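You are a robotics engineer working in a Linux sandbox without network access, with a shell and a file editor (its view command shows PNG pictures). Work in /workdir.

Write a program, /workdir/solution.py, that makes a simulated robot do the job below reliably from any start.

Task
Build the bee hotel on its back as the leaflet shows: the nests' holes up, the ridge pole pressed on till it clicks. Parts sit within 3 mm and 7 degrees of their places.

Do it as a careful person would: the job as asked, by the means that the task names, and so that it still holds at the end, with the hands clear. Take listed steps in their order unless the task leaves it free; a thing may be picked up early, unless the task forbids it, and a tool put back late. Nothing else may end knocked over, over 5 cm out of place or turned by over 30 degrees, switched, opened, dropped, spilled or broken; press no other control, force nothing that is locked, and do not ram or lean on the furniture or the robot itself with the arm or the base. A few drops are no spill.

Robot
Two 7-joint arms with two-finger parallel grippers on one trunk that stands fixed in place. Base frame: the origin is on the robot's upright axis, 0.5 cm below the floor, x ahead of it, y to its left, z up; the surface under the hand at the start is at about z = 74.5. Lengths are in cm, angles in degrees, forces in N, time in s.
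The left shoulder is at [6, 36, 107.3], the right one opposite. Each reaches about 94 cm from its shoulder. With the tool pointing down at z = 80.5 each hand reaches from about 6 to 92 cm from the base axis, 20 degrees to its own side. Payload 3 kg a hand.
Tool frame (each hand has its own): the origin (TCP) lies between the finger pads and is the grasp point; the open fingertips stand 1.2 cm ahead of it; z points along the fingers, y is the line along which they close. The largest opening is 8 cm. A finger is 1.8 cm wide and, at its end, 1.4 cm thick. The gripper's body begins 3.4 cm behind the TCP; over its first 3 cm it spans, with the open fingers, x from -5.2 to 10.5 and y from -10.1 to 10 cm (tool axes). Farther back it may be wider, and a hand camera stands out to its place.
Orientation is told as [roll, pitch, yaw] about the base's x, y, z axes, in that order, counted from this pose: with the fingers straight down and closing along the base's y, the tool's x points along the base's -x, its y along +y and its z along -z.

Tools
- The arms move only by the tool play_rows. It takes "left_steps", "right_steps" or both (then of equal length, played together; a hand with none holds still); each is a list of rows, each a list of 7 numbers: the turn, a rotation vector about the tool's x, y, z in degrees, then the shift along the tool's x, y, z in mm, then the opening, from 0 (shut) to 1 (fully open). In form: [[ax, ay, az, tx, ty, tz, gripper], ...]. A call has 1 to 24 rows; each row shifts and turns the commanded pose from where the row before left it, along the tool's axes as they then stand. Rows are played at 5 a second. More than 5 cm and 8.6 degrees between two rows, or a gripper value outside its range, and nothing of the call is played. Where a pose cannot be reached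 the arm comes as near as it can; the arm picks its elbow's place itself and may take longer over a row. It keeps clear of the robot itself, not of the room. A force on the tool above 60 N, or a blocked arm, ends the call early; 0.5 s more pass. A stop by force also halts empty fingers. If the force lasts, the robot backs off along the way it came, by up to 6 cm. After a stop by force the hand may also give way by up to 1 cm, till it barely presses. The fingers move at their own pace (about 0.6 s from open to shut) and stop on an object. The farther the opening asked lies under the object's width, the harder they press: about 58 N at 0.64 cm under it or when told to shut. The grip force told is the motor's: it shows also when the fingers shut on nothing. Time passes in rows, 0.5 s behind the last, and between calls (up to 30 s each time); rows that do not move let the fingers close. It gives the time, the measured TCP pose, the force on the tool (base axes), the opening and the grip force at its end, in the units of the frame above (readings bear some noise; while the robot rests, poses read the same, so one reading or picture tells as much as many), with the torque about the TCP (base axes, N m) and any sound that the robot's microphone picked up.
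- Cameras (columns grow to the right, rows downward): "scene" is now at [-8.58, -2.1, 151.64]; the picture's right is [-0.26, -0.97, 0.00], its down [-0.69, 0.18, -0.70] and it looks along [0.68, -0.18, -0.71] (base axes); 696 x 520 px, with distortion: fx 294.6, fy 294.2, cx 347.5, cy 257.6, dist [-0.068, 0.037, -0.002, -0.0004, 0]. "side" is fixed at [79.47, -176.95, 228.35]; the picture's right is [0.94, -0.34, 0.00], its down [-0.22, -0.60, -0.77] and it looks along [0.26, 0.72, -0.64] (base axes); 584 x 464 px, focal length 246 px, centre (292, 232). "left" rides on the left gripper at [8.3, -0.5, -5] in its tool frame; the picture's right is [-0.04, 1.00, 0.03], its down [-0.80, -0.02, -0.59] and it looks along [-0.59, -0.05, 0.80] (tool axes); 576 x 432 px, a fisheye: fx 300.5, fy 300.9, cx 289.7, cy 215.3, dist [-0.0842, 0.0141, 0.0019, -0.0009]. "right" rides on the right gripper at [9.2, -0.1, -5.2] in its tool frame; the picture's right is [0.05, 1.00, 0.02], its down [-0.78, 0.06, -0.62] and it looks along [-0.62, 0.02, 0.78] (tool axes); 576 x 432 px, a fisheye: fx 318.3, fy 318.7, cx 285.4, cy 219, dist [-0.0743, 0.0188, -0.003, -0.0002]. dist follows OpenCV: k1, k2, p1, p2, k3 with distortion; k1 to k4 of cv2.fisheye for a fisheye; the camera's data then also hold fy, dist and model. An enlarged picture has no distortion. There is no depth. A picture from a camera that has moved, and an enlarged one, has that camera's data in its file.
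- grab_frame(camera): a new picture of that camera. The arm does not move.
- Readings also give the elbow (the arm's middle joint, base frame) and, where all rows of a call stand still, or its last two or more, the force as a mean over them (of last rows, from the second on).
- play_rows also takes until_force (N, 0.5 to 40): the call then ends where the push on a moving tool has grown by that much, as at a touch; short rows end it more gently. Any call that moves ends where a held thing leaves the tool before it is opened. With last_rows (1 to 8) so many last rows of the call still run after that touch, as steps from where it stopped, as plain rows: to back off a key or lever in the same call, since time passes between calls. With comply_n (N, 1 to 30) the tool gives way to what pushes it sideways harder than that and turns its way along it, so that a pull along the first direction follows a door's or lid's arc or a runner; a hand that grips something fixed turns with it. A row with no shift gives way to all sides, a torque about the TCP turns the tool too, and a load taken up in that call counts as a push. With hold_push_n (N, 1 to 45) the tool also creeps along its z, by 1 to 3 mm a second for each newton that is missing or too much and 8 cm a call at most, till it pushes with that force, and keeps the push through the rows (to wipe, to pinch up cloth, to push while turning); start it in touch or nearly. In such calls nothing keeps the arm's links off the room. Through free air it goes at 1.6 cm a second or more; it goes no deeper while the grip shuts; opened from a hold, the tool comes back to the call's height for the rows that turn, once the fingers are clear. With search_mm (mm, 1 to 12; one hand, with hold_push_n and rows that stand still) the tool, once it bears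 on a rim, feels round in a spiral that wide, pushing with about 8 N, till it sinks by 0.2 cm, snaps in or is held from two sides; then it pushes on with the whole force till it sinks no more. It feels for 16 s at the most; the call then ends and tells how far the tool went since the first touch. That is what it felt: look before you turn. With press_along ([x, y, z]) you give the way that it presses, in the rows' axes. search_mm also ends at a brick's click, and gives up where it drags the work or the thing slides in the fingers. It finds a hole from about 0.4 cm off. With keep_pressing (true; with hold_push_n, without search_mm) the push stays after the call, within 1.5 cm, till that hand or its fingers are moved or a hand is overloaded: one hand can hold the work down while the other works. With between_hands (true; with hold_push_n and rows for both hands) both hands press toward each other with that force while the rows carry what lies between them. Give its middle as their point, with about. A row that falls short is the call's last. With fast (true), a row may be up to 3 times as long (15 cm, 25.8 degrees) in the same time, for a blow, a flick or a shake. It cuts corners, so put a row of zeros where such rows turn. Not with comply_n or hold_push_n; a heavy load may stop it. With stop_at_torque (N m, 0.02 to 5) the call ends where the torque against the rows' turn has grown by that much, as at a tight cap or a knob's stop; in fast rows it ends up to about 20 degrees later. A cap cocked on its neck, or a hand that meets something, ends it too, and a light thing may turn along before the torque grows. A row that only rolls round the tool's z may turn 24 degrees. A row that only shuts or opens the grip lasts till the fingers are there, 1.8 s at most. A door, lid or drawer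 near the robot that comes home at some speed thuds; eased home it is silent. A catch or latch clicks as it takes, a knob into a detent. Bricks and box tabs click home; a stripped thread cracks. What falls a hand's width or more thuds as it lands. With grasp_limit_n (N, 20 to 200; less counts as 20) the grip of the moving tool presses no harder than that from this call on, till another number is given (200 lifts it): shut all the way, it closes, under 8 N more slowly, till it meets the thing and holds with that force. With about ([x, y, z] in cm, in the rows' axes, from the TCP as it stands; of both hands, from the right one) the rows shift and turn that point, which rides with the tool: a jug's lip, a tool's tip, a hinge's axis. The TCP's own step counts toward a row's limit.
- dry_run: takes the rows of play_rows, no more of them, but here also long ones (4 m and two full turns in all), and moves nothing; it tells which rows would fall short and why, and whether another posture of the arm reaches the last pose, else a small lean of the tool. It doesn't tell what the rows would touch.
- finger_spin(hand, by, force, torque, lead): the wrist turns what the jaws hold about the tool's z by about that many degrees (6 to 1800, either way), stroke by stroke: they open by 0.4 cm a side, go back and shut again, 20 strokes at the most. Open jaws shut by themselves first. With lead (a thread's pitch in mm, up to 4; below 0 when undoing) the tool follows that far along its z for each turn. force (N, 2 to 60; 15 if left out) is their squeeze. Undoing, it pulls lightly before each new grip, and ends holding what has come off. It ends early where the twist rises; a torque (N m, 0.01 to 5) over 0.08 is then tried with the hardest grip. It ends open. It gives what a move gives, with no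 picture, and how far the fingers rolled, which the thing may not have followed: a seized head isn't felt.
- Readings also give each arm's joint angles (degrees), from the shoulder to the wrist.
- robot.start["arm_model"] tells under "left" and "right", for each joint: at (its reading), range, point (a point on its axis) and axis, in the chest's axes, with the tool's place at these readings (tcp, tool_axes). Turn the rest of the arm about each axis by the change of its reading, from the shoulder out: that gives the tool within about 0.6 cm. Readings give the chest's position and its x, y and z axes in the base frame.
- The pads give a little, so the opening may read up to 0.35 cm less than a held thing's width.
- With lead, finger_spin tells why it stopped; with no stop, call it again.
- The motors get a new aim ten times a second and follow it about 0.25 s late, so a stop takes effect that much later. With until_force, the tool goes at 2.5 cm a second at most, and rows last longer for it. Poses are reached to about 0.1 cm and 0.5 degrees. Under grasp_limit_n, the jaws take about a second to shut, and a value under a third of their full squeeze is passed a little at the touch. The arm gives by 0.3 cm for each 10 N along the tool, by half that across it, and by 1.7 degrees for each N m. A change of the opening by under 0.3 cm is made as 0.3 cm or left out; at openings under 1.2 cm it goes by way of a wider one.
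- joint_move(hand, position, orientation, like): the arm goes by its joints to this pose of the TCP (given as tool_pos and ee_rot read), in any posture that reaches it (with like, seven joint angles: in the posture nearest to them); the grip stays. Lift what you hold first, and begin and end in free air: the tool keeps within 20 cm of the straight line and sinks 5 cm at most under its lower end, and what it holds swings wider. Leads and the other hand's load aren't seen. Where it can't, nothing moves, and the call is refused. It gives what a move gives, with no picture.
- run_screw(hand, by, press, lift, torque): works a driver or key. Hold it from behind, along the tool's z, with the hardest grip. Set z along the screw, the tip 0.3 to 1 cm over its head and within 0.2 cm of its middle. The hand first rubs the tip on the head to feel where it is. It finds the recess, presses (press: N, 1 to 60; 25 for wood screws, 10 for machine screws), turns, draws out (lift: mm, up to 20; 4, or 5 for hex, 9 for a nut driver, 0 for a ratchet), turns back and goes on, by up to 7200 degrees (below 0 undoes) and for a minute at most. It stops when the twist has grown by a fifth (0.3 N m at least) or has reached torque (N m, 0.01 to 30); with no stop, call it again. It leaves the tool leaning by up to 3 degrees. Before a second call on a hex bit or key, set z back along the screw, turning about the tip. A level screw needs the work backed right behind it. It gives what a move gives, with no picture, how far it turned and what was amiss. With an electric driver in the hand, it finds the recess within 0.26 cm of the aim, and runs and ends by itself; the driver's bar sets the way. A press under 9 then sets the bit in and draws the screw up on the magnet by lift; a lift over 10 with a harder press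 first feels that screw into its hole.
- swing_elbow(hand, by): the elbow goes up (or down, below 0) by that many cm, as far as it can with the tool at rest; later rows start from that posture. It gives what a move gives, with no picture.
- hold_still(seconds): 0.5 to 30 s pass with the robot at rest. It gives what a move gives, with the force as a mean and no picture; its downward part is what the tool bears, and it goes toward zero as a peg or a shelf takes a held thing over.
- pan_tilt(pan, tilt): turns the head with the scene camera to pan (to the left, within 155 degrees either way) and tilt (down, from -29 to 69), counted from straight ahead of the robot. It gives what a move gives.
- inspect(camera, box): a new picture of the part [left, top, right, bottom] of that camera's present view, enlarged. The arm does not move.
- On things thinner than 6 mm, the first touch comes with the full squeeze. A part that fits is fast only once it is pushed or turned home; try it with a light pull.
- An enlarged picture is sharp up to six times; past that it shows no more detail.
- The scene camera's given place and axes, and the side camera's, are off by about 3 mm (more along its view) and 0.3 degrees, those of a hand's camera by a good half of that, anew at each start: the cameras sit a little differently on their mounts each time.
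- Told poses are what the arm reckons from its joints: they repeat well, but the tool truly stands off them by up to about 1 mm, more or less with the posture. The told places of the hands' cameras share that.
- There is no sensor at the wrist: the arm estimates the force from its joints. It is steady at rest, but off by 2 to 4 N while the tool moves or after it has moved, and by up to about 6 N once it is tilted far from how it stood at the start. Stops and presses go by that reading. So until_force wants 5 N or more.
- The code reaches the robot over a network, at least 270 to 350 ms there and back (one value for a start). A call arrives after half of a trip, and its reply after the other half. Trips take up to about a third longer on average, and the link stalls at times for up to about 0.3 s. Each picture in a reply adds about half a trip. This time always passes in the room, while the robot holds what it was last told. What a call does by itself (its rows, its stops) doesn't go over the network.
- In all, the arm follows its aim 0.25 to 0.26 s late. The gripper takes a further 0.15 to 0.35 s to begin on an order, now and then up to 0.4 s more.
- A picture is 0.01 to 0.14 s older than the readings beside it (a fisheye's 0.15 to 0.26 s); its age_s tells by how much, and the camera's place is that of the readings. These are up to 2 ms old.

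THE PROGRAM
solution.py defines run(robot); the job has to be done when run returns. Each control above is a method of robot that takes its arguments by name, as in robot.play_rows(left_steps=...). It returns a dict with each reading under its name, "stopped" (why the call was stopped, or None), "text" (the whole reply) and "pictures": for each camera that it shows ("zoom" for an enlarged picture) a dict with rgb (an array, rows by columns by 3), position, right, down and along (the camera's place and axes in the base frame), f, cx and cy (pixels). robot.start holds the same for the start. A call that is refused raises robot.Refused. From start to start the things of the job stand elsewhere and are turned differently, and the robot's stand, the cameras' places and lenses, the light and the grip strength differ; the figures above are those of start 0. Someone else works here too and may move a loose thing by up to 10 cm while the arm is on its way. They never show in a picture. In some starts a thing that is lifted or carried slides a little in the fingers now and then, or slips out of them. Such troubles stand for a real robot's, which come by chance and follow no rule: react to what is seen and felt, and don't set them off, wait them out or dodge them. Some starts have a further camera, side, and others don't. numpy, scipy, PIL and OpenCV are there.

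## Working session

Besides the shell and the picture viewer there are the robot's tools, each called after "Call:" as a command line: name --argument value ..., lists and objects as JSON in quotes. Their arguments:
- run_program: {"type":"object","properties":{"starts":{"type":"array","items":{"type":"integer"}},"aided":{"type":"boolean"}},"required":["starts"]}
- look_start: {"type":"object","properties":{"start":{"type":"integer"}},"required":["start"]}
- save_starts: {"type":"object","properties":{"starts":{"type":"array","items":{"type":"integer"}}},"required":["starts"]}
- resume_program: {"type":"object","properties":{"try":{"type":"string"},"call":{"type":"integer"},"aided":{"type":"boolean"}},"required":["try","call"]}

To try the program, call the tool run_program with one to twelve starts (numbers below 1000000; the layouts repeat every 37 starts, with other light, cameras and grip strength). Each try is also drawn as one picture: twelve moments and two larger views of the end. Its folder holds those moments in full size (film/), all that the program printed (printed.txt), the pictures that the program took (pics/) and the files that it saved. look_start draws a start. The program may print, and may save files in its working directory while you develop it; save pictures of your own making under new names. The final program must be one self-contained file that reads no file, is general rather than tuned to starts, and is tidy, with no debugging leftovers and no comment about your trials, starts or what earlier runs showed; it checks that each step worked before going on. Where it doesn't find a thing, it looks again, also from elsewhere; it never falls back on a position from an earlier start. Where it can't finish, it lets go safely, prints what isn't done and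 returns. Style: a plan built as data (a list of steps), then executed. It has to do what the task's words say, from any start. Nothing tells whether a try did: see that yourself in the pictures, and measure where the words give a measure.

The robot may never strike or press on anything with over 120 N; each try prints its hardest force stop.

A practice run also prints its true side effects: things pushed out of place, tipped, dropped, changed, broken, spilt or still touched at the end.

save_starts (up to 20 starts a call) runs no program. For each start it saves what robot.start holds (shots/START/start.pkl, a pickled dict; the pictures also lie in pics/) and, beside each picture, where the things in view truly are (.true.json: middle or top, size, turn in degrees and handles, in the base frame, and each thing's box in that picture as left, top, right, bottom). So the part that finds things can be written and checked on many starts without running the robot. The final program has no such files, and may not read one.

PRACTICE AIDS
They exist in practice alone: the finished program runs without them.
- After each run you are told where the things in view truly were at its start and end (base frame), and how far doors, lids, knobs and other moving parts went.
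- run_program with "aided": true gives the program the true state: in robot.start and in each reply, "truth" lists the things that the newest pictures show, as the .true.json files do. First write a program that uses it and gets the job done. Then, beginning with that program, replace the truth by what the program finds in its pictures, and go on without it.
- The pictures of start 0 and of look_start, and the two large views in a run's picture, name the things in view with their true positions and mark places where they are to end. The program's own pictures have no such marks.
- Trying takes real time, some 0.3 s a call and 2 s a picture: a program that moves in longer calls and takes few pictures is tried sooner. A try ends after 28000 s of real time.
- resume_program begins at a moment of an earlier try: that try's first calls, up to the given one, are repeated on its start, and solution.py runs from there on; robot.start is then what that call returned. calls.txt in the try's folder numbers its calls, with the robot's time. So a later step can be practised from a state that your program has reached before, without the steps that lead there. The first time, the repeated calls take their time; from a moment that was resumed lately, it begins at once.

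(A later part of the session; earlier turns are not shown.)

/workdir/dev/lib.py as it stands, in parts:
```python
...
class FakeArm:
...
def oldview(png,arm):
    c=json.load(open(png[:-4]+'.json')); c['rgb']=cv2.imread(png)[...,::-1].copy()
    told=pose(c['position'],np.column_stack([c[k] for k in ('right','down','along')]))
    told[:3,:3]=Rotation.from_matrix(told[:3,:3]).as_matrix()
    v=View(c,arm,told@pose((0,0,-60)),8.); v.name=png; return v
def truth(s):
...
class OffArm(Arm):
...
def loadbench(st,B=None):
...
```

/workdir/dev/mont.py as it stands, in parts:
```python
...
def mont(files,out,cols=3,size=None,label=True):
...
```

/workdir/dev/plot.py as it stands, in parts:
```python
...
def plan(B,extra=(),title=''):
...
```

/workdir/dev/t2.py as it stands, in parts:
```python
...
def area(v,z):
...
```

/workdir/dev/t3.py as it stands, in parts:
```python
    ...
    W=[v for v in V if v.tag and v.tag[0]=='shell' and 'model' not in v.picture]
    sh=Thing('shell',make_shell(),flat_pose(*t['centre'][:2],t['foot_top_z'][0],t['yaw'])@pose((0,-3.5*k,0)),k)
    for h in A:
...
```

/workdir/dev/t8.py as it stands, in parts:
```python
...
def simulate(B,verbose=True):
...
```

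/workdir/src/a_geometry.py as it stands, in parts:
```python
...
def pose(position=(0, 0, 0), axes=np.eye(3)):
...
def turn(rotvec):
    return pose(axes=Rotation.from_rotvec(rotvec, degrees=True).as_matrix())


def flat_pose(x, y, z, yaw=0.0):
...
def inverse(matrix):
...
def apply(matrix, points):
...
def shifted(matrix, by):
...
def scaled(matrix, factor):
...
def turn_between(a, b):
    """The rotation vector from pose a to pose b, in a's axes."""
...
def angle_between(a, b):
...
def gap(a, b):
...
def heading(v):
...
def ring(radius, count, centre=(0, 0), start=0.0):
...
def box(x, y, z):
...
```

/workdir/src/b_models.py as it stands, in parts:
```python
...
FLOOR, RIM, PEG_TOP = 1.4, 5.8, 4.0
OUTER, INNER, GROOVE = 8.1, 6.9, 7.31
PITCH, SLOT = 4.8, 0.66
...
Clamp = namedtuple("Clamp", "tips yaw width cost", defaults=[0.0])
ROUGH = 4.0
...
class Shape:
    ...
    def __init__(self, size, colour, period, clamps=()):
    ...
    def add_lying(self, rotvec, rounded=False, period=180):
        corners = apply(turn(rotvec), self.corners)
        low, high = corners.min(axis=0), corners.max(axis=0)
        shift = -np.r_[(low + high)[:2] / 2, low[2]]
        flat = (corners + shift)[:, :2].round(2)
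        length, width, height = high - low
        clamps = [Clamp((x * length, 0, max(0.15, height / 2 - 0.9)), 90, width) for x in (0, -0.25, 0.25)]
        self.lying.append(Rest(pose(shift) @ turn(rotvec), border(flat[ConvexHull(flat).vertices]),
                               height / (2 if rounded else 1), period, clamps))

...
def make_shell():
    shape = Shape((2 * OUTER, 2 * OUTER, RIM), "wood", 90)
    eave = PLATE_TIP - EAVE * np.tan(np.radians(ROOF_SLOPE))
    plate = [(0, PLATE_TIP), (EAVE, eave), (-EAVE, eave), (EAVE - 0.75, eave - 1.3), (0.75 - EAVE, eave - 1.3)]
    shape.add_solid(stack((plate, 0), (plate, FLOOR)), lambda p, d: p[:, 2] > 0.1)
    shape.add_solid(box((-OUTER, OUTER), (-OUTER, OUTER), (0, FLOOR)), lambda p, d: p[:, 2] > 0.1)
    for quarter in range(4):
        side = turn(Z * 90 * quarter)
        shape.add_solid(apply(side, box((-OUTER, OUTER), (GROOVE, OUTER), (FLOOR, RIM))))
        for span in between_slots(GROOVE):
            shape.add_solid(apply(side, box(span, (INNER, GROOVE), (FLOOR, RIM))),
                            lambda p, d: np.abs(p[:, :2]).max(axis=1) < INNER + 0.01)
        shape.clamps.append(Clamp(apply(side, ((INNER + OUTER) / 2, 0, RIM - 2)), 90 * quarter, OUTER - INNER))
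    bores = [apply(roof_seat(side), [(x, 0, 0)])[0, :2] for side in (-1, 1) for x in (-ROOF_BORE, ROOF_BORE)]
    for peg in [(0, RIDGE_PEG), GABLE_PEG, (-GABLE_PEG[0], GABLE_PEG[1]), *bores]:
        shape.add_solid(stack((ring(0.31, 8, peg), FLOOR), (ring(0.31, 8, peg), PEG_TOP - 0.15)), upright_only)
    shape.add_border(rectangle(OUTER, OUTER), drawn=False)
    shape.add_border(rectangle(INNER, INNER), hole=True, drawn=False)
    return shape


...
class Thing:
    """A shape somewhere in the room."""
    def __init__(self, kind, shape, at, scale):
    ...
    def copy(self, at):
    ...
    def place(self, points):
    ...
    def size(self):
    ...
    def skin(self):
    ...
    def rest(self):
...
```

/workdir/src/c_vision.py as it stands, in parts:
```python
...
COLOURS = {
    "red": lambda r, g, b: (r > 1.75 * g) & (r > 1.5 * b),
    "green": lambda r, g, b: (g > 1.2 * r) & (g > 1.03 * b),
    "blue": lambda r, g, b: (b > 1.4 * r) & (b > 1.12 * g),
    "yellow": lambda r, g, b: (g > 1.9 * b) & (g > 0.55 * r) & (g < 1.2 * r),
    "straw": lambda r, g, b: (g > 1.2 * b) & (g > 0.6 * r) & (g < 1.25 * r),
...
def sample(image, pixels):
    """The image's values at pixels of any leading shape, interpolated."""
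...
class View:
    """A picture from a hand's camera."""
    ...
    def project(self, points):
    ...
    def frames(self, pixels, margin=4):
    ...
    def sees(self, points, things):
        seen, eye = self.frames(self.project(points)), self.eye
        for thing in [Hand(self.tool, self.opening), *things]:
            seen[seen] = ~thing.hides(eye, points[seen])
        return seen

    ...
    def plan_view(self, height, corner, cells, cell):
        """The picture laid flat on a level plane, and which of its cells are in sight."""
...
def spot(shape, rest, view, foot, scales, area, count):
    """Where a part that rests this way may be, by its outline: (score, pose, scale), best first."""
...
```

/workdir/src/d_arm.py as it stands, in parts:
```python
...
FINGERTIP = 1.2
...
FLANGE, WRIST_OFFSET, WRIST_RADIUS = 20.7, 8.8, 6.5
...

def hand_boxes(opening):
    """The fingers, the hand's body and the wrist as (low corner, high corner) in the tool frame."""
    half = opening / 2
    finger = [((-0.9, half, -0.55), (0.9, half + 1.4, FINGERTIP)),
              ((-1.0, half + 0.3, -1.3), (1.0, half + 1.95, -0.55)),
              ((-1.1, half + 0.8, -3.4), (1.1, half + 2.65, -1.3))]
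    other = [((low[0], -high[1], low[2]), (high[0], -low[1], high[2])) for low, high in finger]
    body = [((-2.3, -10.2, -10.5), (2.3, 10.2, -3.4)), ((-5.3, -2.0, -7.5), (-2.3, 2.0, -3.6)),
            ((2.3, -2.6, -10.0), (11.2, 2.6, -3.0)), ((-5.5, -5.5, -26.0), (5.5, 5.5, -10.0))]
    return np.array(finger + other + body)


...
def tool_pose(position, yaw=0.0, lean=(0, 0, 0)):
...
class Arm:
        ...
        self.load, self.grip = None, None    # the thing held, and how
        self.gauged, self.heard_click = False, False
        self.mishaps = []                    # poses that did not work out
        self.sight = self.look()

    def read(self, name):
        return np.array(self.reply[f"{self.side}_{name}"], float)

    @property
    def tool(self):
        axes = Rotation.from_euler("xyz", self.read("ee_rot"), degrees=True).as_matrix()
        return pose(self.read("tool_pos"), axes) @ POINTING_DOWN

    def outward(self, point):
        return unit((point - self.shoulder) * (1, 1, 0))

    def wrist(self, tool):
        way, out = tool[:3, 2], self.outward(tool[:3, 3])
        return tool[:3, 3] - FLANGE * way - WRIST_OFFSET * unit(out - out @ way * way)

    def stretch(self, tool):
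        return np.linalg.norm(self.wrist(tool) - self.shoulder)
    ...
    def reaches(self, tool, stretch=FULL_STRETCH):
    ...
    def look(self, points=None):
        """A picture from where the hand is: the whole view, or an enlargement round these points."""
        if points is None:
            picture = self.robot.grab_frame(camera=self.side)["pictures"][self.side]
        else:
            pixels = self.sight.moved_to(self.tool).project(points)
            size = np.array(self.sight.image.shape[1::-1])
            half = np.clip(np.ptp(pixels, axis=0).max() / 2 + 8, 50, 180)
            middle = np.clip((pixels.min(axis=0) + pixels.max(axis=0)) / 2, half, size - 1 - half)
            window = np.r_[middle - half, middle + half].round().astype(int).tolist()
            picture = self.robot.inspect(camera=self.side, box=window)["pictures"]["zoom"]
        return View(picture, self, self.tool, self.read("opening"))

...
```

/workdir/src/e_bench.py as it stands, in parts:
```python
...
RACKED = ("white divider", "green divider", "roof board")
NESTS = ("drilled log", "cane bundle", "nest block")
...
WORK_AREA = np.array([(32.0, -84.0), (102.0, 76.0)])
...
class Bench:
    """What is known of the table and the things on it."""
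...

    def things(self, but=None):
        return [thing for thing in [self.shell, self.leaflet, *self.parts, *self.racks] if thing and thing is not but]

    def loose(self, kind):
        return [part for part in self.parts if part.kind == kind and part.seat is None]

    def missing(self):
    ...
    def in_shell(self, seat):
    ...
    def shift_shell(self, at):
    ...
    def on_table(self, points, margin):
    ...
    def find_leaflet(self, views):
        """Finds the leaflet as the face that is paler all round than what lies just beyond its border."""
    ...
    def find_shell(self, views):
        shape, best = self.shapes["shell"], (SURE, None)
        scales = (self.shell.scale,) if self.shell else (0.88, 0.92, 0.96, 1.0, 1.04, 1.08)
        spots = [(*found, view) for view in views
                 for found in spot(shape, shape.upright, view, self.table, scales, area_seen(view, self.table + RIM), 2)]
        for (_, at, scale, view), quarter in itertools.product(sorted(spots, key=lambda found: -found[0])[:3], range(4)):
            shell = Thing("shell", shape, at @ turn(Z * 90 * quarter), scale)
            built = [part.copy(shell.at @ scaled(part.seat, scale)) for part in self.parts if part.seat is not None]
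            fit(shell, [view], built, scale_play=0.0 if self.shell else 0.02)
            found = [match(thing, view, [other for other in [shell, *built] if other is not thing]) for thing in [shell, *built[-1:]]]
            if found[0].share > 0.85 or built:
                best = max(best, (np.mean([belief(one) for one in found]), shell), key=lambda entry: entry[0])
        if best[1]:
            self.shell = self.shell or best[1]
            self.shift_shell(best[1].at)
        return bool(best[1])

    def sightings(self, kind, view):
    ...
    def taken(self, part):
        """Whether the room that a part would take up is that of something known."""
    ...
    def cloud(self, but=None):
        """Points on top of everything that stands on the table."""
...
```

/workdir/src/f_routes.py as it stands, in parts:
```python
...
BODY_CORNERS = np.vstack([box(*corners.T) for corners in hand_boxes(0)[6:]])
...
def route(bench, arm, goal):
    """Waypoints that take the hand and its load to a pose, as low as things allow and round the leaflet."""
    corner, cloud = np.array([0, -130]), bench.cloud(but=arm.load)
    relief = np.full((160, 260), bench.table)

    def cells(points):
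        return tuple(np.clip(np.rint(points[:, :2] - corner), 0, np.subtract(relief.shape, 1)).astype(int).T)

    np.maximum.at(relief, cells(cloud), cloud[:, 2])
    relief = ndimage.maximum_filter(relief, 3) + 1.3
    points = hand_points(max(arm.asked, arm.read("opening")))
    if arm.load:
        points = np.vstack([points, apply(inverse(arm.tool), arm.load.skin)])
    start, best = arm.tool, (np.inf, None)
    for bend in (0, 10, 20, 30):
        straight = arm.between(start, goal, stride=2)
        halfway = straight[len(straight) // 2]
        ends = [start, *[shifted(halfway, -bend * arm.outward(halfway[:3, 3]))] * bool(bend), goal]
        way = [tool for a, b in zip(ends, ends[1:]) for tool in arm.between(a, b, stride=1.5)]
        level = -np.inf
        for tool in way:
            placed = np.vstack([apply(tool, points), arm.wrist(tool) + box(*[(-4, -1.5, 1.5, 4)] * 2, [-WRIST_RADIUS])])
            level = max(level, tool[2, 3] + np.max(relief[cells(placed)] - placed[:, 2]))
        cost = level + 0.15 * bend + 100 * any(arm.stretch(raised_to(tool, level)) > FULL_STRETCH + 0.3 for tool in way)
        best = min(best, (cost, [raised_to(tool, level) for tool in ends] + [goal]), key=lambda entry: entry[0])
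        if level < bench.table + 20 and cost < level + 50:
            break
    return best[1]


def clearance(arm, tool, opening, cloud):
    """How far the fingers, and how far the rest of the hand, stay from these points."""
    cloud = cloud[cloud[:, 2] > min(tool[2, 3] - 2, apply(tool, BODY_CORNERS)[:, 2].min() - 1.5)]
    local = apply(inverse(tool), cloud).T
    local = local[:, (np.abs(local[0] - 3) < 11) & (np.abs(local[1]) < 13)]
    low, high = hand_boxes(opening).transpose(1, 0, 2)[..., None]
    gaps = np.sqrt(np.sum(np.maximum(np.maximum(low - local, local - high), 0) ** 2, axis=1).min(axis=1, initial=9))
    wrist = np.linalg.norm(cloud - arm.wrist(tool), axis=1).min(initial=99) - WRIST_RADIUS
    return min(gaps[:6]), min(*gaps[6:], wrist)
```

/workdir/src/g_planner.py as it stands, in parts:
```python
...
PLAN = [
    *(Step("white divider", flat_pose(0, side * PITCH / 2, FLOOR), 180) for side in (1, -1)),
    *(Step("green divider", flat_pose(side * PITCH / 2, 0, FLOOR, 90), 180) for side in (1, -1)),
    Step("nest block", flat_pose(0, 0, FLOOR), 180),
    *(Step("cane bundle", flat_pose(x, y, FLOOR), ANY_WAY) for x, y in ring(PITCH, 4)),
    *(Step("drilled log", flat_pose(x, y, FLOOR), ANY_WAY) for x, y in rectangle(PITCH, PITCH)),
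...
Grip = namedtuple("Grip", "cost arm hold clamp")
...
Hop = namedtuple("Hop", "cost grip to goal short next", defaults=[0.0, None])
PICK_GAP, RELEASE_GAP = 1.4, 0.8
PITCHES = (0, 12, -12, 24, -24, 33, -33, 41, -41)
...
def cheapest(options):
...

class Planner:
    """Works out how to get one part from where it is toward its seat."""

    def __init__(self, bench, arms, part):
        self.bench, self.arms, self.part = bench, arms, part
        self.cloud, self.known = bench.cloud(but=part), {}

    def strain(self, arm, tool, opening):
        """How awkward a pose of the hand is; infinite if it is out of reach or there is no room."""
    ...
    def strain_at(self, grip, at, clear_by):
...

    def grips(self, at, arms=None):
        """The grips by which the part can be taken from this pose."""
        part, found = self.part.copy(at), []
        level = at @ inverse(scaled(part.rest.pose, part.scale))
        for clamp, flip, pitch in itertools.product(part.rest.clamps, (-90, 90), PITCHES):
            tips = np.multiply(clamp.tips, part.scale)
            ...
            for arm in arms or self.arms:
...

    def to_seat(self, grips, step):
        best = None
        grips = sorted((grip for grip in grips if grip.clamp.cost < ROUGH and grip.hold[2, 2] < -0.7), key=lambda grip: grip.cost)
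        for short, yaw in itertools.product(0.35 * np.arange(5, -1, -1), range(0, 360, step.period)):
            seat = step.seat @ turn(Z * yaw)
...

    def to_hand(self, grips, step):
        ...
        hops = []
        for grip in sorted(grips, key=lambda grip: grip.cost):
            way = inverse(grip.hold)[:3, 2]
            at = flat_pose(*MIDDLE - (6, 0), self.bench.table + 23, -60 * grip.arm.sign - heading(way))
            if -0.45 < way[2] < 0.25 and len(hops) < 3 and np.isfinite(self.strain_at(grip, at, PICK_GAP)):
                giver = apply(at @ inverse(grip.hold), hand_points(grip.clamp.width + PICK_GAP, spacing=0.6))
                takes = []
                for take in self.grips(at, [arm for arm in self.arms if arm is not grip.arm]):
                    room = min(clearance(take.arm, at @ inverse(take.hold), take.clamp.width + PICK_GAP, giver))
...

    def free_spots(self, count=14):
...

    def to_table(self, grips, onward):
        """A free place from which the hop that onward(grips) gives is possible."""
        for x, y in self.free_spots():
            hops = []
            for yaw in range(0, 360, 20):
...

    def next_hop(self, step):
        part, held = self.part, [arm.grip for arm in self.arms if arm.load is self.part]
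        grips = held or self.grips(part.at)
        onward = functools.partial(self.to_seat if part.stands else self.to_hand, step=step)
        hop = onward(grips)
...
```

```bash
cd /workdir && python3 - <<'E'
p='src/b_models.py'; s=open(p).read()
s=s.replace('''        shape.clamps.append(Clamp(apply(side, ((INNER + OUTER) / 2, 0, RIM - 2)), 90 * quarter, OUTER - INNER))
''','''        shape.clamps += [Clamp(apply(side, ((INNER + OUTER) / 2, y, RIM - 2)), 90 * quarter, OUTER - INNER, bool(y))
                         for y in (0, -PITCH, PITCH)]
''')
s=s.replace('''        clamps = [Clamp((x * length, 0, max(0.15, height / 2 - 0.9)), 90, width) for x in (0, -0.25, 0.25)]
''','''        clamps = [Clamp((x * length, 0, max(0.15, height / 2 - 0.85)), 90, width) for x in (0, -0.25, 0.25)]
        clamps += [Clamp(clamps[0].tips, 90 + skew, (width + 1.8 * abs(np.sin(np.radians(skew)))) / np.cos(np.radians(skew)), ROUGH)
                   for skew in (-45, -25, 25, 45) if width < 3]
''')
open(p,'w').write(s)

p='src/e_bench.py'; s=open(p).read()
s=s.replace('''    def things(self, but=None):''','''    def imagined(self):
        """A copy on which things can be moved in thought."""
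        other = copy.copy(self)
        other.shell, other.parts = copy.copy(self.shell), [copy.copy(part) for part in self.parts]
        return other

    def things(self, but=None):''')
s=s.replace('''        return [part for part in self.parts if part.kind == kind and part.seat is None]
''','''        """The parts of a kind that are not built in yet, those near the shell first."""
        parts = [part for part in self.parts if part.kind == kind and part.seat is None]
        return sorted(parts, key=lambda part: gap(part.at, self.shell.at))
''')
s=s.replace('''            self.shift_shell(best[1].at)
''','''            self.shift_shell(best[1].at)
            self.footprints = np.vstack([self.footprints, self.shell.place(shape.corners)[:, :2]])
''')
open(p,'w').write(s)

p='src/g_planner.py'; s=open(p).read()
s=s.replace('''    def __init__(self, bench, arms, part):
        self.bench, self.arms, self.part = bench, arms, part
        self.cloud, self.known = bench.cloud(but=part), {}
''','''    def __init__(self, bench, arms, part, keep_free=np.zeros((0, 3))):
        self.bench, self.arms, self.part = bench, arms, part
        self.cloud, self.known = np.vstack([bench.cloud(but=part), keep_free]), {}
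''')
s=s.replace('''    def next_hop(self, step):
        part, held = self.part, [arm.grip for arm in self.arms if arm.load is self.part]
        grips = held or self.grips(part.at)
''','''    def next_hop(self, step, held=None):
        part = self.part
        grips = [held] if held else self.grips(part.at)
''')
s=s.replace('''        for x, y in self.free_spots():
''','''        for x, y in self.free_spots() if grips else ():
''')
s+='''def rehearse(bench, arms, steps):
    """What these steps would cost on an imagined bench; the nests are taken to be easy."""
    cost = 0.0
    for step in steps:
        for part in bench.loose(step.kind)[:1]:
            held = None
            for _ in range(0 if step.kind in NESTS else 4):
                hop = Planner(bench, arms, part).next_hop(step, held)
                if not hop or hop.to == "seat":
                    cost += hop.cost if hop else 100
                    break
                cost += hop.grip.cost + 1
                part.at, held = hop.goal, hop.next
            part.seat, part.at = step.seat, bench.in_shell(step.seat)
    return cost


# Sliding the shell by a wall along some poses, once the parts in the way are off the swept area.
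Drag = namedtuple("Drag", "cost grip way in_the_way swept")


def shell_moves(bench, arms, steps):
    """Shifts and turns of the shell, each with a rough cost of building it there, best first."""
    shell = bench.shell
    moves = box(np.arange(-26, 7, 2), np.arange(-20, 25, 2), np.arange(-120, 121, 15))
    costs = 3 * moves.any(axis=1) + 0.1 * np.hypot(*moves[:, :2].T) + 0.02 * np.abs(moves[:, 2])
    middles = (shell.at[:2, 3] + moves[:, :2]) @ (1, 1j)
    spins = shell.scale * np.exp(1j * np.radians(heading(shell.at[:3, 0]) + moves[:, 2]))

    def distances(point, others):
        return np.abs((middles + spins * complex(*point[:2]))[:, None] - np.atleast_2d(others)[:, :2] @ (1, 1j)).min(axis=1)

    for step in steps:
        fetches = [max((np.linalg.norm((part.middle - arm.shoulder)[:2]) for part in bench.loose(step.kind)), default=0) for arm in arms]
        costs += np.min([np.interp(distances(step.seat[:3, 3], arm.shoulder), (75, 79, 80, 120), (0, 2.5, 8, 60))
                         + (fetch > max(min(fetches), 78)) * (50 if step.kind in RACKED else 0.6)
                         for arm, fetch in zip(arms, fetches)], axis=0)
        if bench.leaflet:
            costs += np.maximum(0, 11 - distances(step.seat[:3, 3], bench.leaflet.skin[bench.leaflet.shape.skin[:, 2] < 0.1][::3]))
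    for pole in bench.loose("ridge pole"):
        level = pole.at @ inverse(scaled(pole.rest.pose, pole.scale))
        hand = apply(level, box([0], np.linspace(-9, 9, 7), [0]))
        costs += np.maximum(0, 4 - np.min([distances(point, hand) for point in ring(11, 16, (0, 2))], axis=0))
    return [(costs[index], moves[index]) for index in np.argsort(costs)]


def drag_by(bench, arms, move, grips):
    """How the shell can be shifted and turned by so much, if it can."""
    shell = bench.shell
    count = int(max(np.hypot(*move[:2]) / 2, abs(move[2]) / 7.5)) + 2
    way = [shifted(shell.at, (*some[:2], 0)) @ turn(Z * some[2]) for some in np.linspace(0, move, count)[1:]]
    outline = ConvexHull(shell.shape.corners[:, :2] * shell.scale)
    corners = np.c_[outline.points[outline.vertices], np.zeros(len(outline.vertices))]

    def room(thing, poses):
        points = thing.skin[::max(1, len(thing.shape.skin) // 150)]
        return min((apply(inverse(at), points)[:, :2] @ outline.equations[:, :2].T + outline.equations[:, 2]).max(axis=1).min() for at in poses)

    met = [thing for thing in bench.things(but=shell) if thing.seat is None and room(thing, way) < min(1.2, room(thing, [shell.at]) - 0.3)]
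    if any(thing.kind in ("rack", "leaflet", *RACKED) for thing in met) or not bench.on_table(apply(way[-1], corners)[:, :2], -4).all():
        return None
    others = [thing.skin for thing in bench.things(but=shell) if thing.seat is None and thing not in met]
    for grip in grips:
        tools = [at @ inverse(grip.hold) for at in way]
        if all(grip.arm.reaches(tool) for tool in tools) and all(min(clearance(grip.arm, tool, 3, np.vstack(others))) > 0.5 for tool in tools):
            floor = shell.shape.skin[shell.shape.skin[:, 2] < 0.1][::5] * shell.scale
            return Drag(grip.cost / 2 + 2 * len(met), grip, way, met, np.vstack([apply(at, floor) for at in way]))
    return None


def plan_drag(bench, arms, steps):
    """Where the shell had best be slid so that the seats and the parts are in reach; None if it may stay."""
    grips = sorted(Planner(bench, arms, bench.shell).grips(bench.shell.at), key=lambda grip: grip.cost)[:30]
    moves = shell_moves(bench, arms, steps)
    least = next(cost for cost, move in moves if not move.any()) + rehearse(bench.imagined(), arms, steps) / 2
    best, tried = None, []
    for cost, move in moves[:1500]:
        if cost + 3 > least or len(tried) == (6 if least < 50 else 20):
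            break
        drag = all(np.linalg.norm((move - other) / (1, 1, 5)) > 5 for other in tried) and drag_by(bench, arms, move, grips)
        if drag and cost + drag.cost + 3 < least and all(Planner(bench, arms, part).grips(part.at) for part in drag.in_the_way):
            tried.append(move)
            imagined = bench.imagined()
            imagined.parts = [twin for twin, part in zip(imagined.parts, bench.parts) if part not in drag.in_the_way]
            imagined.shift_shell(drag.way[-1])
            total = cost + drag.cost + rehearse(imagined, arms, steps) / 2
            if total < least:
                best, least = drag, total
    return best


'''
open(p,'w').write(s)
E
cat > dev/t10.py <<'E'
from lib import *
from t8 import simulate
from plot import plan
ims=[]
for f in sys.argv[1:]:
    st,fx=pickle.load(open(f'/workdir/runs/{f}/bench.pkl','rb')); B=loadbench(st); arms=[OffArm('left'),OffArm('right')]
    B.footprints=np.vstack([B.footprints,B.shell.place(B.shell.shape.corners)[:,:2]])
    t0=time.time(); d=plan_drag(B,arms,PLAN); t1=time.time()-t0
    ims.append(plan(B,[B.shell.copy(d.way[-1]).skin] if d else [],f))
    msg=''
    if d:
        msg='%s %.0f %s %s'%((d.way[-1]-B.shell.at)[:2,3],turn_between(B.shell.at,d.way[-1])[2],d.grip.arm.side,[p.kind[:4] for p in d.in_the_way])
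        for p in d.in_the_way:
            P=Planner(B,arms,p,d.swept); h=P.to_table(P.grips(p.at),cheapest)
            if h: p.at=h.goal
            else: msg+=' STUCK'
        B.shift_shell(d.way[-1])
    print(f,'%.0fs'%t1,msg,'|',simulate(B,False),flush=True)
mont(ims,'/workdir/pics/m.png',3,500)
E
cd dev; python3 t10.py 010_start75 010_start76 010_start77 012_start78 012_start88 012_start106
```

```text
010_start75 16s  | wR2 wL2 gL1 gR0 nR3 cR1 cR1 cR1 cR1 dR1 dR1 dR1 dR1 g>t18 gR4 roof board:FAIL roof board:FAIL ridge pole:FAIL
010_start76 63s [-8.  0.] 0 right ['dril'] | wL0 wL0 gL0 gR0 nR1 cR1 cL1 cR4 cR1 dL1 dR1 dR1 dR1 g>t11 gR4 rL0 rL0 r>t13 r>h0 rL0
010_start77 55s [-16.  -4.] -60 right ['dril', 'dril', 'ridg'] | wR0 wR0 gL0 gR0 nR1 cR1 cR1 cR1 cR2 dR2 dL1 dR1 dR1 g>t13 gL4 rL0 rL0 r>h0 rR0
012_start78 12s  | wL2 wL2 gL0 gL0 nR1 cL1 cR1 cL1 cR2 dL2 dR1 dR1 dR2 gL4 rL0 rL0 r>h6 rL0
012_start88 123s [-8. -6.] -30 right ['cane'] | wR0 wR0 gR0 gL0 nR3 cL1 cR2 cR1 cR6 dR1 dR1 dR1 dR1 gL4 rL0 rL0 r>t14 r>h0 rL0
012_start106 24s [-4.  2.] 0 left [] | wL0 wL0 gL0 gL0 nR1 cR1 cR3 cR1 cR1 dR1 dR1 dR1 dR1 gL5 rR0 rL0 ridge pole:FAIL
```

View /workdir/pics/m.png

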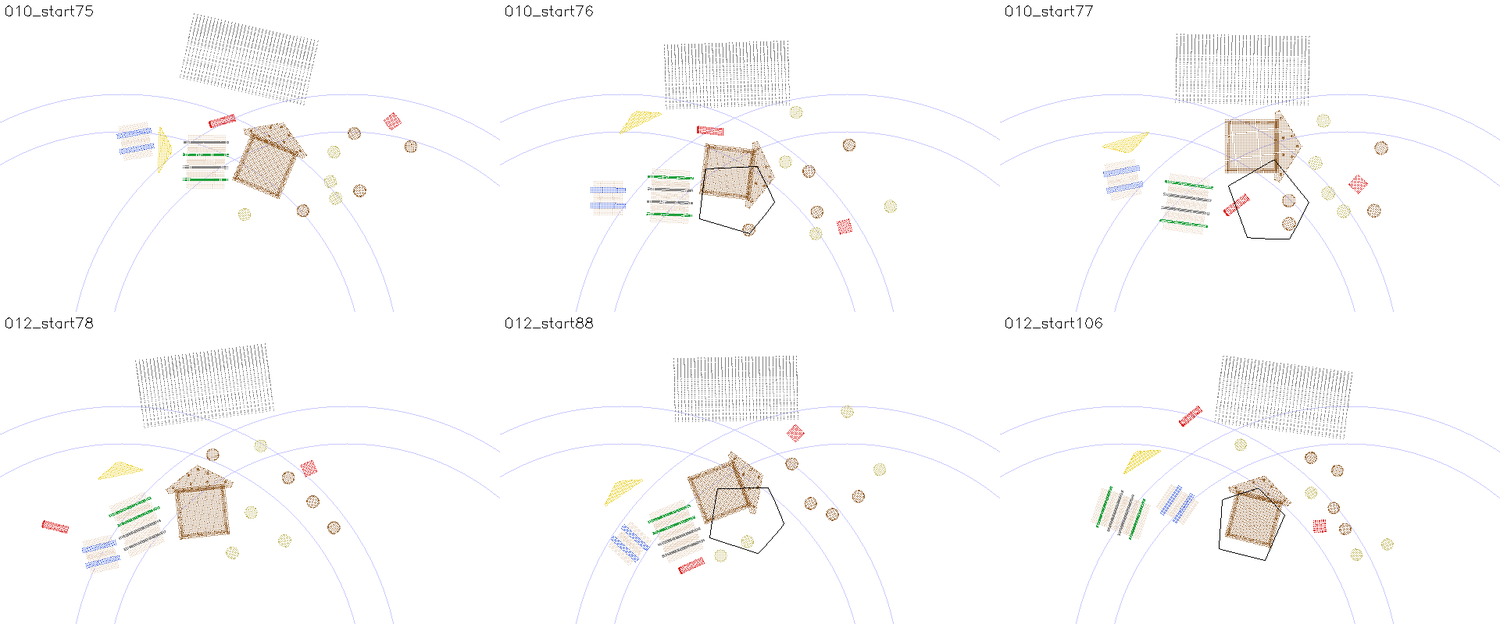

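```bash
cd /workdir/dev; cat > mkbench.py <<'E'
from lib import *
os.makedirs('/workdir/runs/L',exist_ok=True)
ims=[]; B0=Bench()
for s in range(37):
    st=pickle.load(open(f'/workdir/shots/{s}/start.pkl','rb')); views=[]
    for cam in ('scene','left','right'):
        c=dict(st['pictures'][cam])
        if cam=='scene' and c.get('dist') is not None and c.get('model')!='fisheye':
            K=np.array([[c['f'],0,c['cx']],[0,c.get('fy',c['f']),c['cy']],[0,0,1]]); c['rgb']=cv2.undistort(np.asarray(c['rgb']),K,np.array(c['dist']))
        told=pose(c['position'],Rotation.from_matrix(np.column_stack([c[k] for k in ('right','down','along')])).as_matrix())
        views.append(View(c,FakeArm(),told@pose((0,0,-60)),8.))
    T=truth(s); sh=[t for t in T if 'shell' in t['name']][0]; k=sh['size'][1]/23.22; B=copy.copy(B0); B.parts=[]; B.racks=[]
    B.table=sh['foot_top_z'][0]; B.shell=Thing('shell',B.shapes['shell'],flat_pose(*sh['centre'][:2],B.table,sh['yaw'])@pose((0,-3.5*k,0)),k)
    B.footprints=B.shell.place(B.shell.shape.corners)[:,:2]
    def add(kind,at):
        p=Thing(kind,B.shapes[kind],at,k)
        if kind in RACKED: p.rack=Thing('rack',B.cheeks[kind],at,k)
        B.add(p)
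    def tint(col,pts): return max(np.mean(COLOURS[col](*(sample(v.image,v.project(pts))+2).T)*v.frames(v.project(pts))) for v in views)
    n=0
    for t in T:
        at=flat_pose(*t['centre'][:2],t['foot_top_z'][0],t['yaw']); kind=t['name'].replace('slotted ','')
        if kind=='divider': kind=('white','green')[(n+s//2)%2]+' divider'; n+=1
        if 'shell' not in kind: add(kind,at)
        if kind=='roof board' and sum(u['name']==kind for u in T)<2:
            add(kind,max((at@pose((0,5*k*g,0)) for g in (1,-1)),key=lambda a:tint('blue',apply(a,box(range(-4,5),[0],[7*k])))))
    B.find_leaflet(views[:1])
    v=views[0]; im,seen=v.plan_view(B.table+1.3,WORK_AREA[0],(280,640),.25); red=COLOURS['red'](*(im+2).transpose(2,0,1))&seen
    best=(0,None)
    for v in views:
        for sc,at,_ in spot(B.shapes['ridge pole'],B.shapes['ridge pole'].lying[0],v,B.table,(k,),WORK_AREA,4):
            p=Thing('ridge pole',B.shapes['ridge pole'],at,k); sc*=tint('red',p.skin*.7+p.middle*.3)*(1-tint('red',apply(at,box([0],[-2.5,2.5],range(9)))))
            if not B.taken(p) and sc>best[0] and at[0,3]>38 and abs(at[1,3]-20)<45: best=(sc,at)
    if best[0]>.25: add('ridge pole',best[1])
    g=lambda t: t and (t.kind,t.at,t.scale,t.shape.size[0],t.seat,B.racks.index(t.rack) if t.rack in B.racks else None)
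    os.makedirs(f'/workdir/runs/L/{s}',exist_ok=True)
    pickle.dump((dict(table=B.table,shell=g(B.shell),leaflet=g(B.leaflet),parts=[g(t) for t in B.parts],racks=[g(t) for t in B.racks],footprints=B.footprints),{}),open(f'/workdir/runs/L/{s}/bench.pkl','wb'))
    im=np.ascontiguousarray(views[0].plan_view(B.table,WORK_AREA[0]-(6,0),(270,530),.3)[0].astype('uint8')); P=lambda p:tuple(((p[:2]-WORK_AREA[0]+(6,0))/.3).astype(int).tolist())
    for t in B.loose('ridge pole')+B.loose('roof board')+[B.leaflet]*bool(B.leaflet): cv2.polylines(im,[cv2.convexHull(np.array([P(p) for p in t.skin]))],True,(0,255,255),2)
    cv2.polylines(im,[cv2.convexHull(np.array([P(p) for p in B.footprints]))],True,(255,0,255),2)
    im=np.ascontiguousarray(im.transpose(1,0,2)[::-1,::-1]); cv2.putText(im,str(s),(5,40),0,1.4,(255,255,0),3); ims.append(im)
    if B.missing(): print(s,B.missing())
mont(ims,'/workdir/pics/m.png',5,380)
E
python3 mkbench.py
```

```text
(no output)
```

View /workdir/pics/m.png

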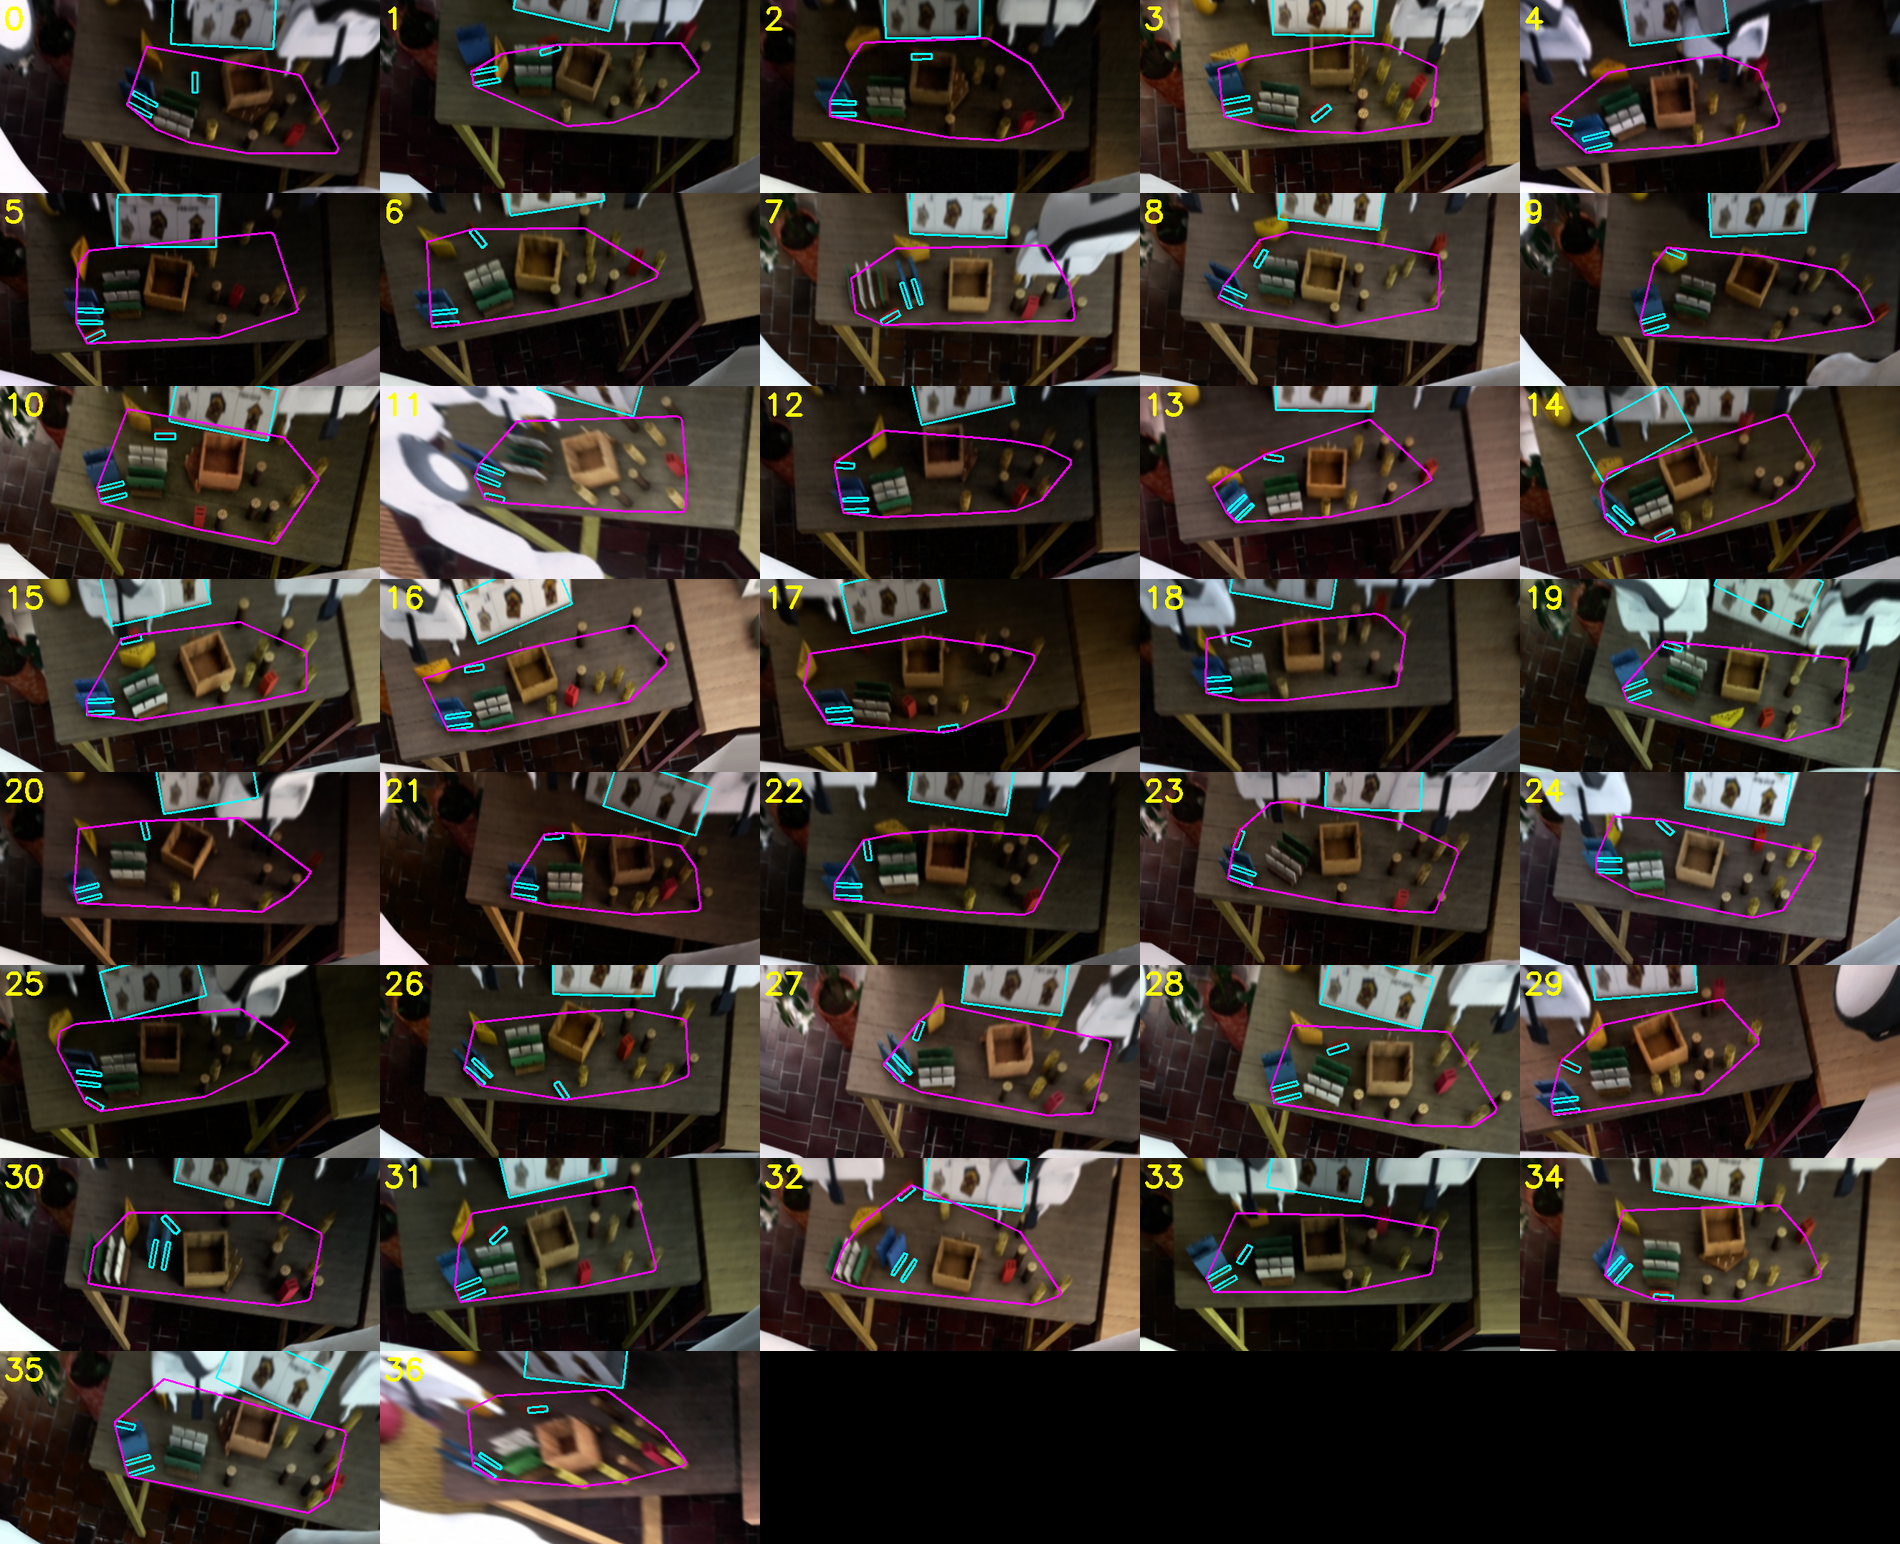

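```bash
cd /workdir && python3 - <<'E'
p='src/a_geometry.py'; s=open(p).read()
s=s.replace("return pose(axes=Rotation.from_rotvec(rotvec, degrees=True).as_matrix())","return pose(axes=cv2.Rodrigues(np.radians(rotvec))[0])")
open(p,'w').write(s)
p='src/b_models.py'; s=open(p).read()
a=s.index("        clamps = [Clamp((x * length"); b=s.index("        self.lying.append(")
s=s[:a]+'''        tips = max(0.15, height / 2 - 0.85)
        clamps = [Clamp((x * length, 0, tips), 90, width) for x in (0, -0.25, 0.25)]
        clamps += [Clamp((x * length, 0, tips), 90 + skew, width + abs(skew) / 18, ROUGH)
                   for x in (0, -0.33, 0.33) for skew in (-45, -25, 25, 45) if width < 3]
'''+s[b:]
open(p,'w').write(s)
p='src/d_arm.py'; s=open(p).read()
s=s.replace("def hand_boxes(opening):","@functools.lru_cache(maxsize=64)\ndef hand_boxes(opening):")
s=s.replace('''    @property
    def tool(self):''','''    @property
    def opening(self):
        return float(self.read("opening"))

    @property
    def tool(self):''')
open(p,'w').write(s)
import glob
for p in glob.glob('src/*.py'):
    s=open(p).read(); s=s.replace('arm.read("opening")','arm.opening').replace('self.tool, self.read("opening"))','self.tool, self.opening)'); open(p,'w').write(s)
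p='src/g_planner.py'; s=open(p).read()
a=s.index("    def grips("); b=s.index("    def to_seat(")
s=s[:a]+'''    def grips(self, at, arms=None, rough=True):
        """The grips by which the part can be taken from this pose."""
        part = self.part.copy(at)
        key = part.rest.pose.tobytes()
        if key not in self.known:
            self.known[key] = list(holds(part))
        grips = [Grip(cost, arm, hold, clamp) for cost, hold, clamp in self.known[key]
                 for arm in arms or self.arms if rough or clamp.cost < ROUGH]
        grips = [grip._replace(cost=grip.cost + self.strain_at(grip, at, PICK_GAP)) for grip in grips]
        return sorted((grip for grip in grips if np.isfinite(grip.cost)), key=lambda grip: grip.cost)

'''+s[b:]
s=s.replace('''class Planner:''','''def holds(part):
    """The ways to hold a part that rests as this one does: (cost, hold, clamp)."""
    level = inverse(scaled(part.rest.pose, part.scale))
    for clamp, flip, pitch in itertools.product(part.rest.clamps, (-90, 90), PITCHES):
        tips = np.multiply(clamp.tips, part.scale)
        lowest = FINGERTIP * np.cos(np.radians(pitch)) + 0.9 * abs(np.sin(np.radians(pitch)))
        height = max(tips[2] + FINGERTIP - 0.012 * abs(pitch), lowest + 0.15)
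        hold = inverse(level @ tool_pose((*tips[:2], height), clamp.yaw + flip) @ turn(Y * pitch))
        if box_gaps(apply(hold, part.shape.skin * part.scale), 0.0)[6:].min() > 0.15:
            yield abs(pitch) / 15 + clamp.cost, hold, clamp


class Planner:''')
s=s.replace('''        grips = sorted((grip for grip in grips if grip.clamp.cost < ROUGH and grip.hold[2, 2] < -0.7), key=lambda grip: grip.cost)
''','''        grips = [grip for grip in grips if grip.clamp.cost < ROUGH and grip.hold[2, 2] < -0.7]
''')
s=s.replace("        for grip in sorted(grips, key=lambda grip: grip.cost):\n","        for grip in grips:\n")
s=s.replace("if -0.45 < way[2] < 0.25 and len(hops) < 3 and","if grip.clamp.cost < ROUGH and -0.45 < way[2] < 0.25 and len(hops) < 2 and")
s=s.replace("[arm for arm in self.arms if arm is not grip.arm]):","[arm for arm in self.arms if arm is not grip.arm], rough=False)[:36]:")
a=s.index("    def to_table("); b=s.index("def rehearse(")
s=s[:a]+'''    def to_table(self, grips, onward=cheapest):
        """A free place from which the hop that onward(grips) gives is possible."""
        dead_ends = 0
        for x, y in self.free_spots() if grips else ():
            hops = []
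            for yaw in range(0, 360, 20):
                at = flat_pose(x, y, self.bench.table, yaw) @ scaled(self.part.rest.pose, self.part.scale)
                extra = 5 + angle_between(at, self.part.at) / 200
                hops.append(cheapest(Hop(grip.cost + self.strain_at(grip, at, PICK_GAP) + extra, grip, "table", at) for grip in grips[:8]))
            hops = sorted(filter(None, hops), key=lambda hop: hop.cost)[::3][:4]
            sequels = [onward(self.grips(hop.goal, rough=False)) for hop in hops]
            dead_ends += bool(hops)
            if any(sequels) or dead_ends == 3:
                return cheapest(hop._replace(cost=hop.cost + then.cost) for hop, then in zip(hops, sequels) if then)
        return None

    def next_hop(self, step, held=None):
        grips = [held] if held else self.grips(self.part.at)
        onward = functools.partial(self.to_seat if self.part.stands else self.to_hand, step=step)
        hop = onward(grips)
        return hop if hop and (held or hop.cost < 8) else cheapest([hop, self.to_table(grips, onward)])


'''+s[b:]
s=s.replace("(50 if step.kind in RACKED else 0.6)","(3 if step.kind in RACKED else 0.6)")
s=s.replace("sorted(Planner(bench, arms, bench.shell).grips(bench.shell.at), key=lambda grip: grip.cost)[:30]","Planner(bench, arms, bench.shell).grips(bench.shell.at)[:30]")
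open(p,'w').write(s)
p='src/f_routes.py'; s=open(p).read()
a=s.index("def clearance(")
s=s[:a]+'''def box_gaps(points, opening):
    """How far each of the hand's boxes stays from these points of the tool frame."""
    near = points[(np.abs(points[:, 0] - 3) < 11) & (np.abs(points[:, 1]) < 13)].T
    low, high = hand_boxes(opening).transpose(1, 0, 2)[..., None]
    return np.sqrt(np.sum(np.maximum(np.maximum(low - near, near - high), 0) ** 2, axis=1).min(axis=1, initial=9))


def clearance(arm, tool, opening, cloud):
    """How far the fingers, and how far the rest of the hand, stay from these points."""
    cloud = cloud[cloud[:, 2] > min(tool[2, 3] - 2, apply(tool, BODY_CORNERS)[:, 2].min() - 1.5)]
    gaps = box_gaps(apply(inverse(tool), cloud), opening)
    wrist = np.linalg.norm(cloud - arm.wrist(tool), axis=1).min(initial=99) - WRIST_RADIUS
    return gaps[:6].min(), min(gaps[6:].min(), wrist)


'''
open(p,'w').write(s)
E
cd dev; python3 -m cProfile -s cumtime t10.py 012_start88 2>&1 | cut -c1-150 | sed -n '1,32p' | grep -v "^$\|importlib"
```

```text
012_start88 28s [-4. -4.] -45 right ['cane'] | wR0 wR0 gR0 gL0 nR3 cL1 cL1 cR5 cR1 dR1 dR1 dR1 dR1 gL5 rL0 rL0 r>t14 r>h0 rR0
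         11173846 function calls (11153240 primitive calls) in 36.185 seconds
   Ordered by: cumulative time
   ncalls  tottime  percall  cumtime  percall filename:lineno(function)
    447/1    0.004    0.000   36.202   36.202 {built-in method builtins.exec}
        1    0.001    0.001   36.202   36.202 t10.py:1(<module>)
       89    0.002    0.000   30.895    0.347 g_planner.py:137(next_hop)
        1    0.001    0.001   28.381   28.381 g_planner.py:214(plan_drag)
        7    0.005    0.001   25.060    3.580 g_planner.py:144(rehearse)
      206    0.078    0.000   22.207    0.108 g_planner.py:69(grips)
    48814    0.154    0.000   20.467    0.000 g_planner.py:66(strain_at)
    48814    0.274    0.000   19.860    0.000 g_planner.py:53(strain)
    24316    3.382    0.000   17.917    0.001 f_routes.py:53(clearance)
    39256    8.882    0.000   14.336    0.000 f_routes.py:46(box_gaps)
       40    0.045    0.001    9.670    0.242 g_planner.py:92(to_hand)
        9    0.002    0.000    9.333    1.037 g_planner.py:121(to_table)
   494965    7.867    0.000    7.867    0.000 {method 'reduce' of 'numpy.ufunc' objects}
    11936    0.327    0.000    6.548    0.001 g_planner.py:34(holds)
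        1    0.002    0.002    6.191    6.191 t8.py:2(simulate)
    39418    0.094    0.000    5.213    0.000 fromnumeric.py:2338(sum)
    39544    0.126    0.000    5.109    0.000 fromnumeric.py:69(_wrapreduction)
    38058    0.273    0.000    4.902    0.000 d_arm.py:89(roll)
      159    0.179    0.001    4.860    0.031 g_planner.py:80(to_seat)
    32418    0.049    0.000    4.622    0.000 d_arm.py:94(reaches)
   287079    1.283    0.000    3.960    0.000 _linalg.py:2623(norm)
    38058    0.297    0.000    3.131    0.000 d_arm.py:46(lean_of)
    40006    0.667    0.000    2.235    0.000 numeric.py:1556(cross)
   214626    0.659    0.000    2.022    0.000 a_geometry.py:22(unit)
   110500    1.961    0.000    1.987    0.000 a_geometry.py:45(apply)
    67811    0.490    0.000    1.947    0.000 d_arm.py:82(wrist)
```

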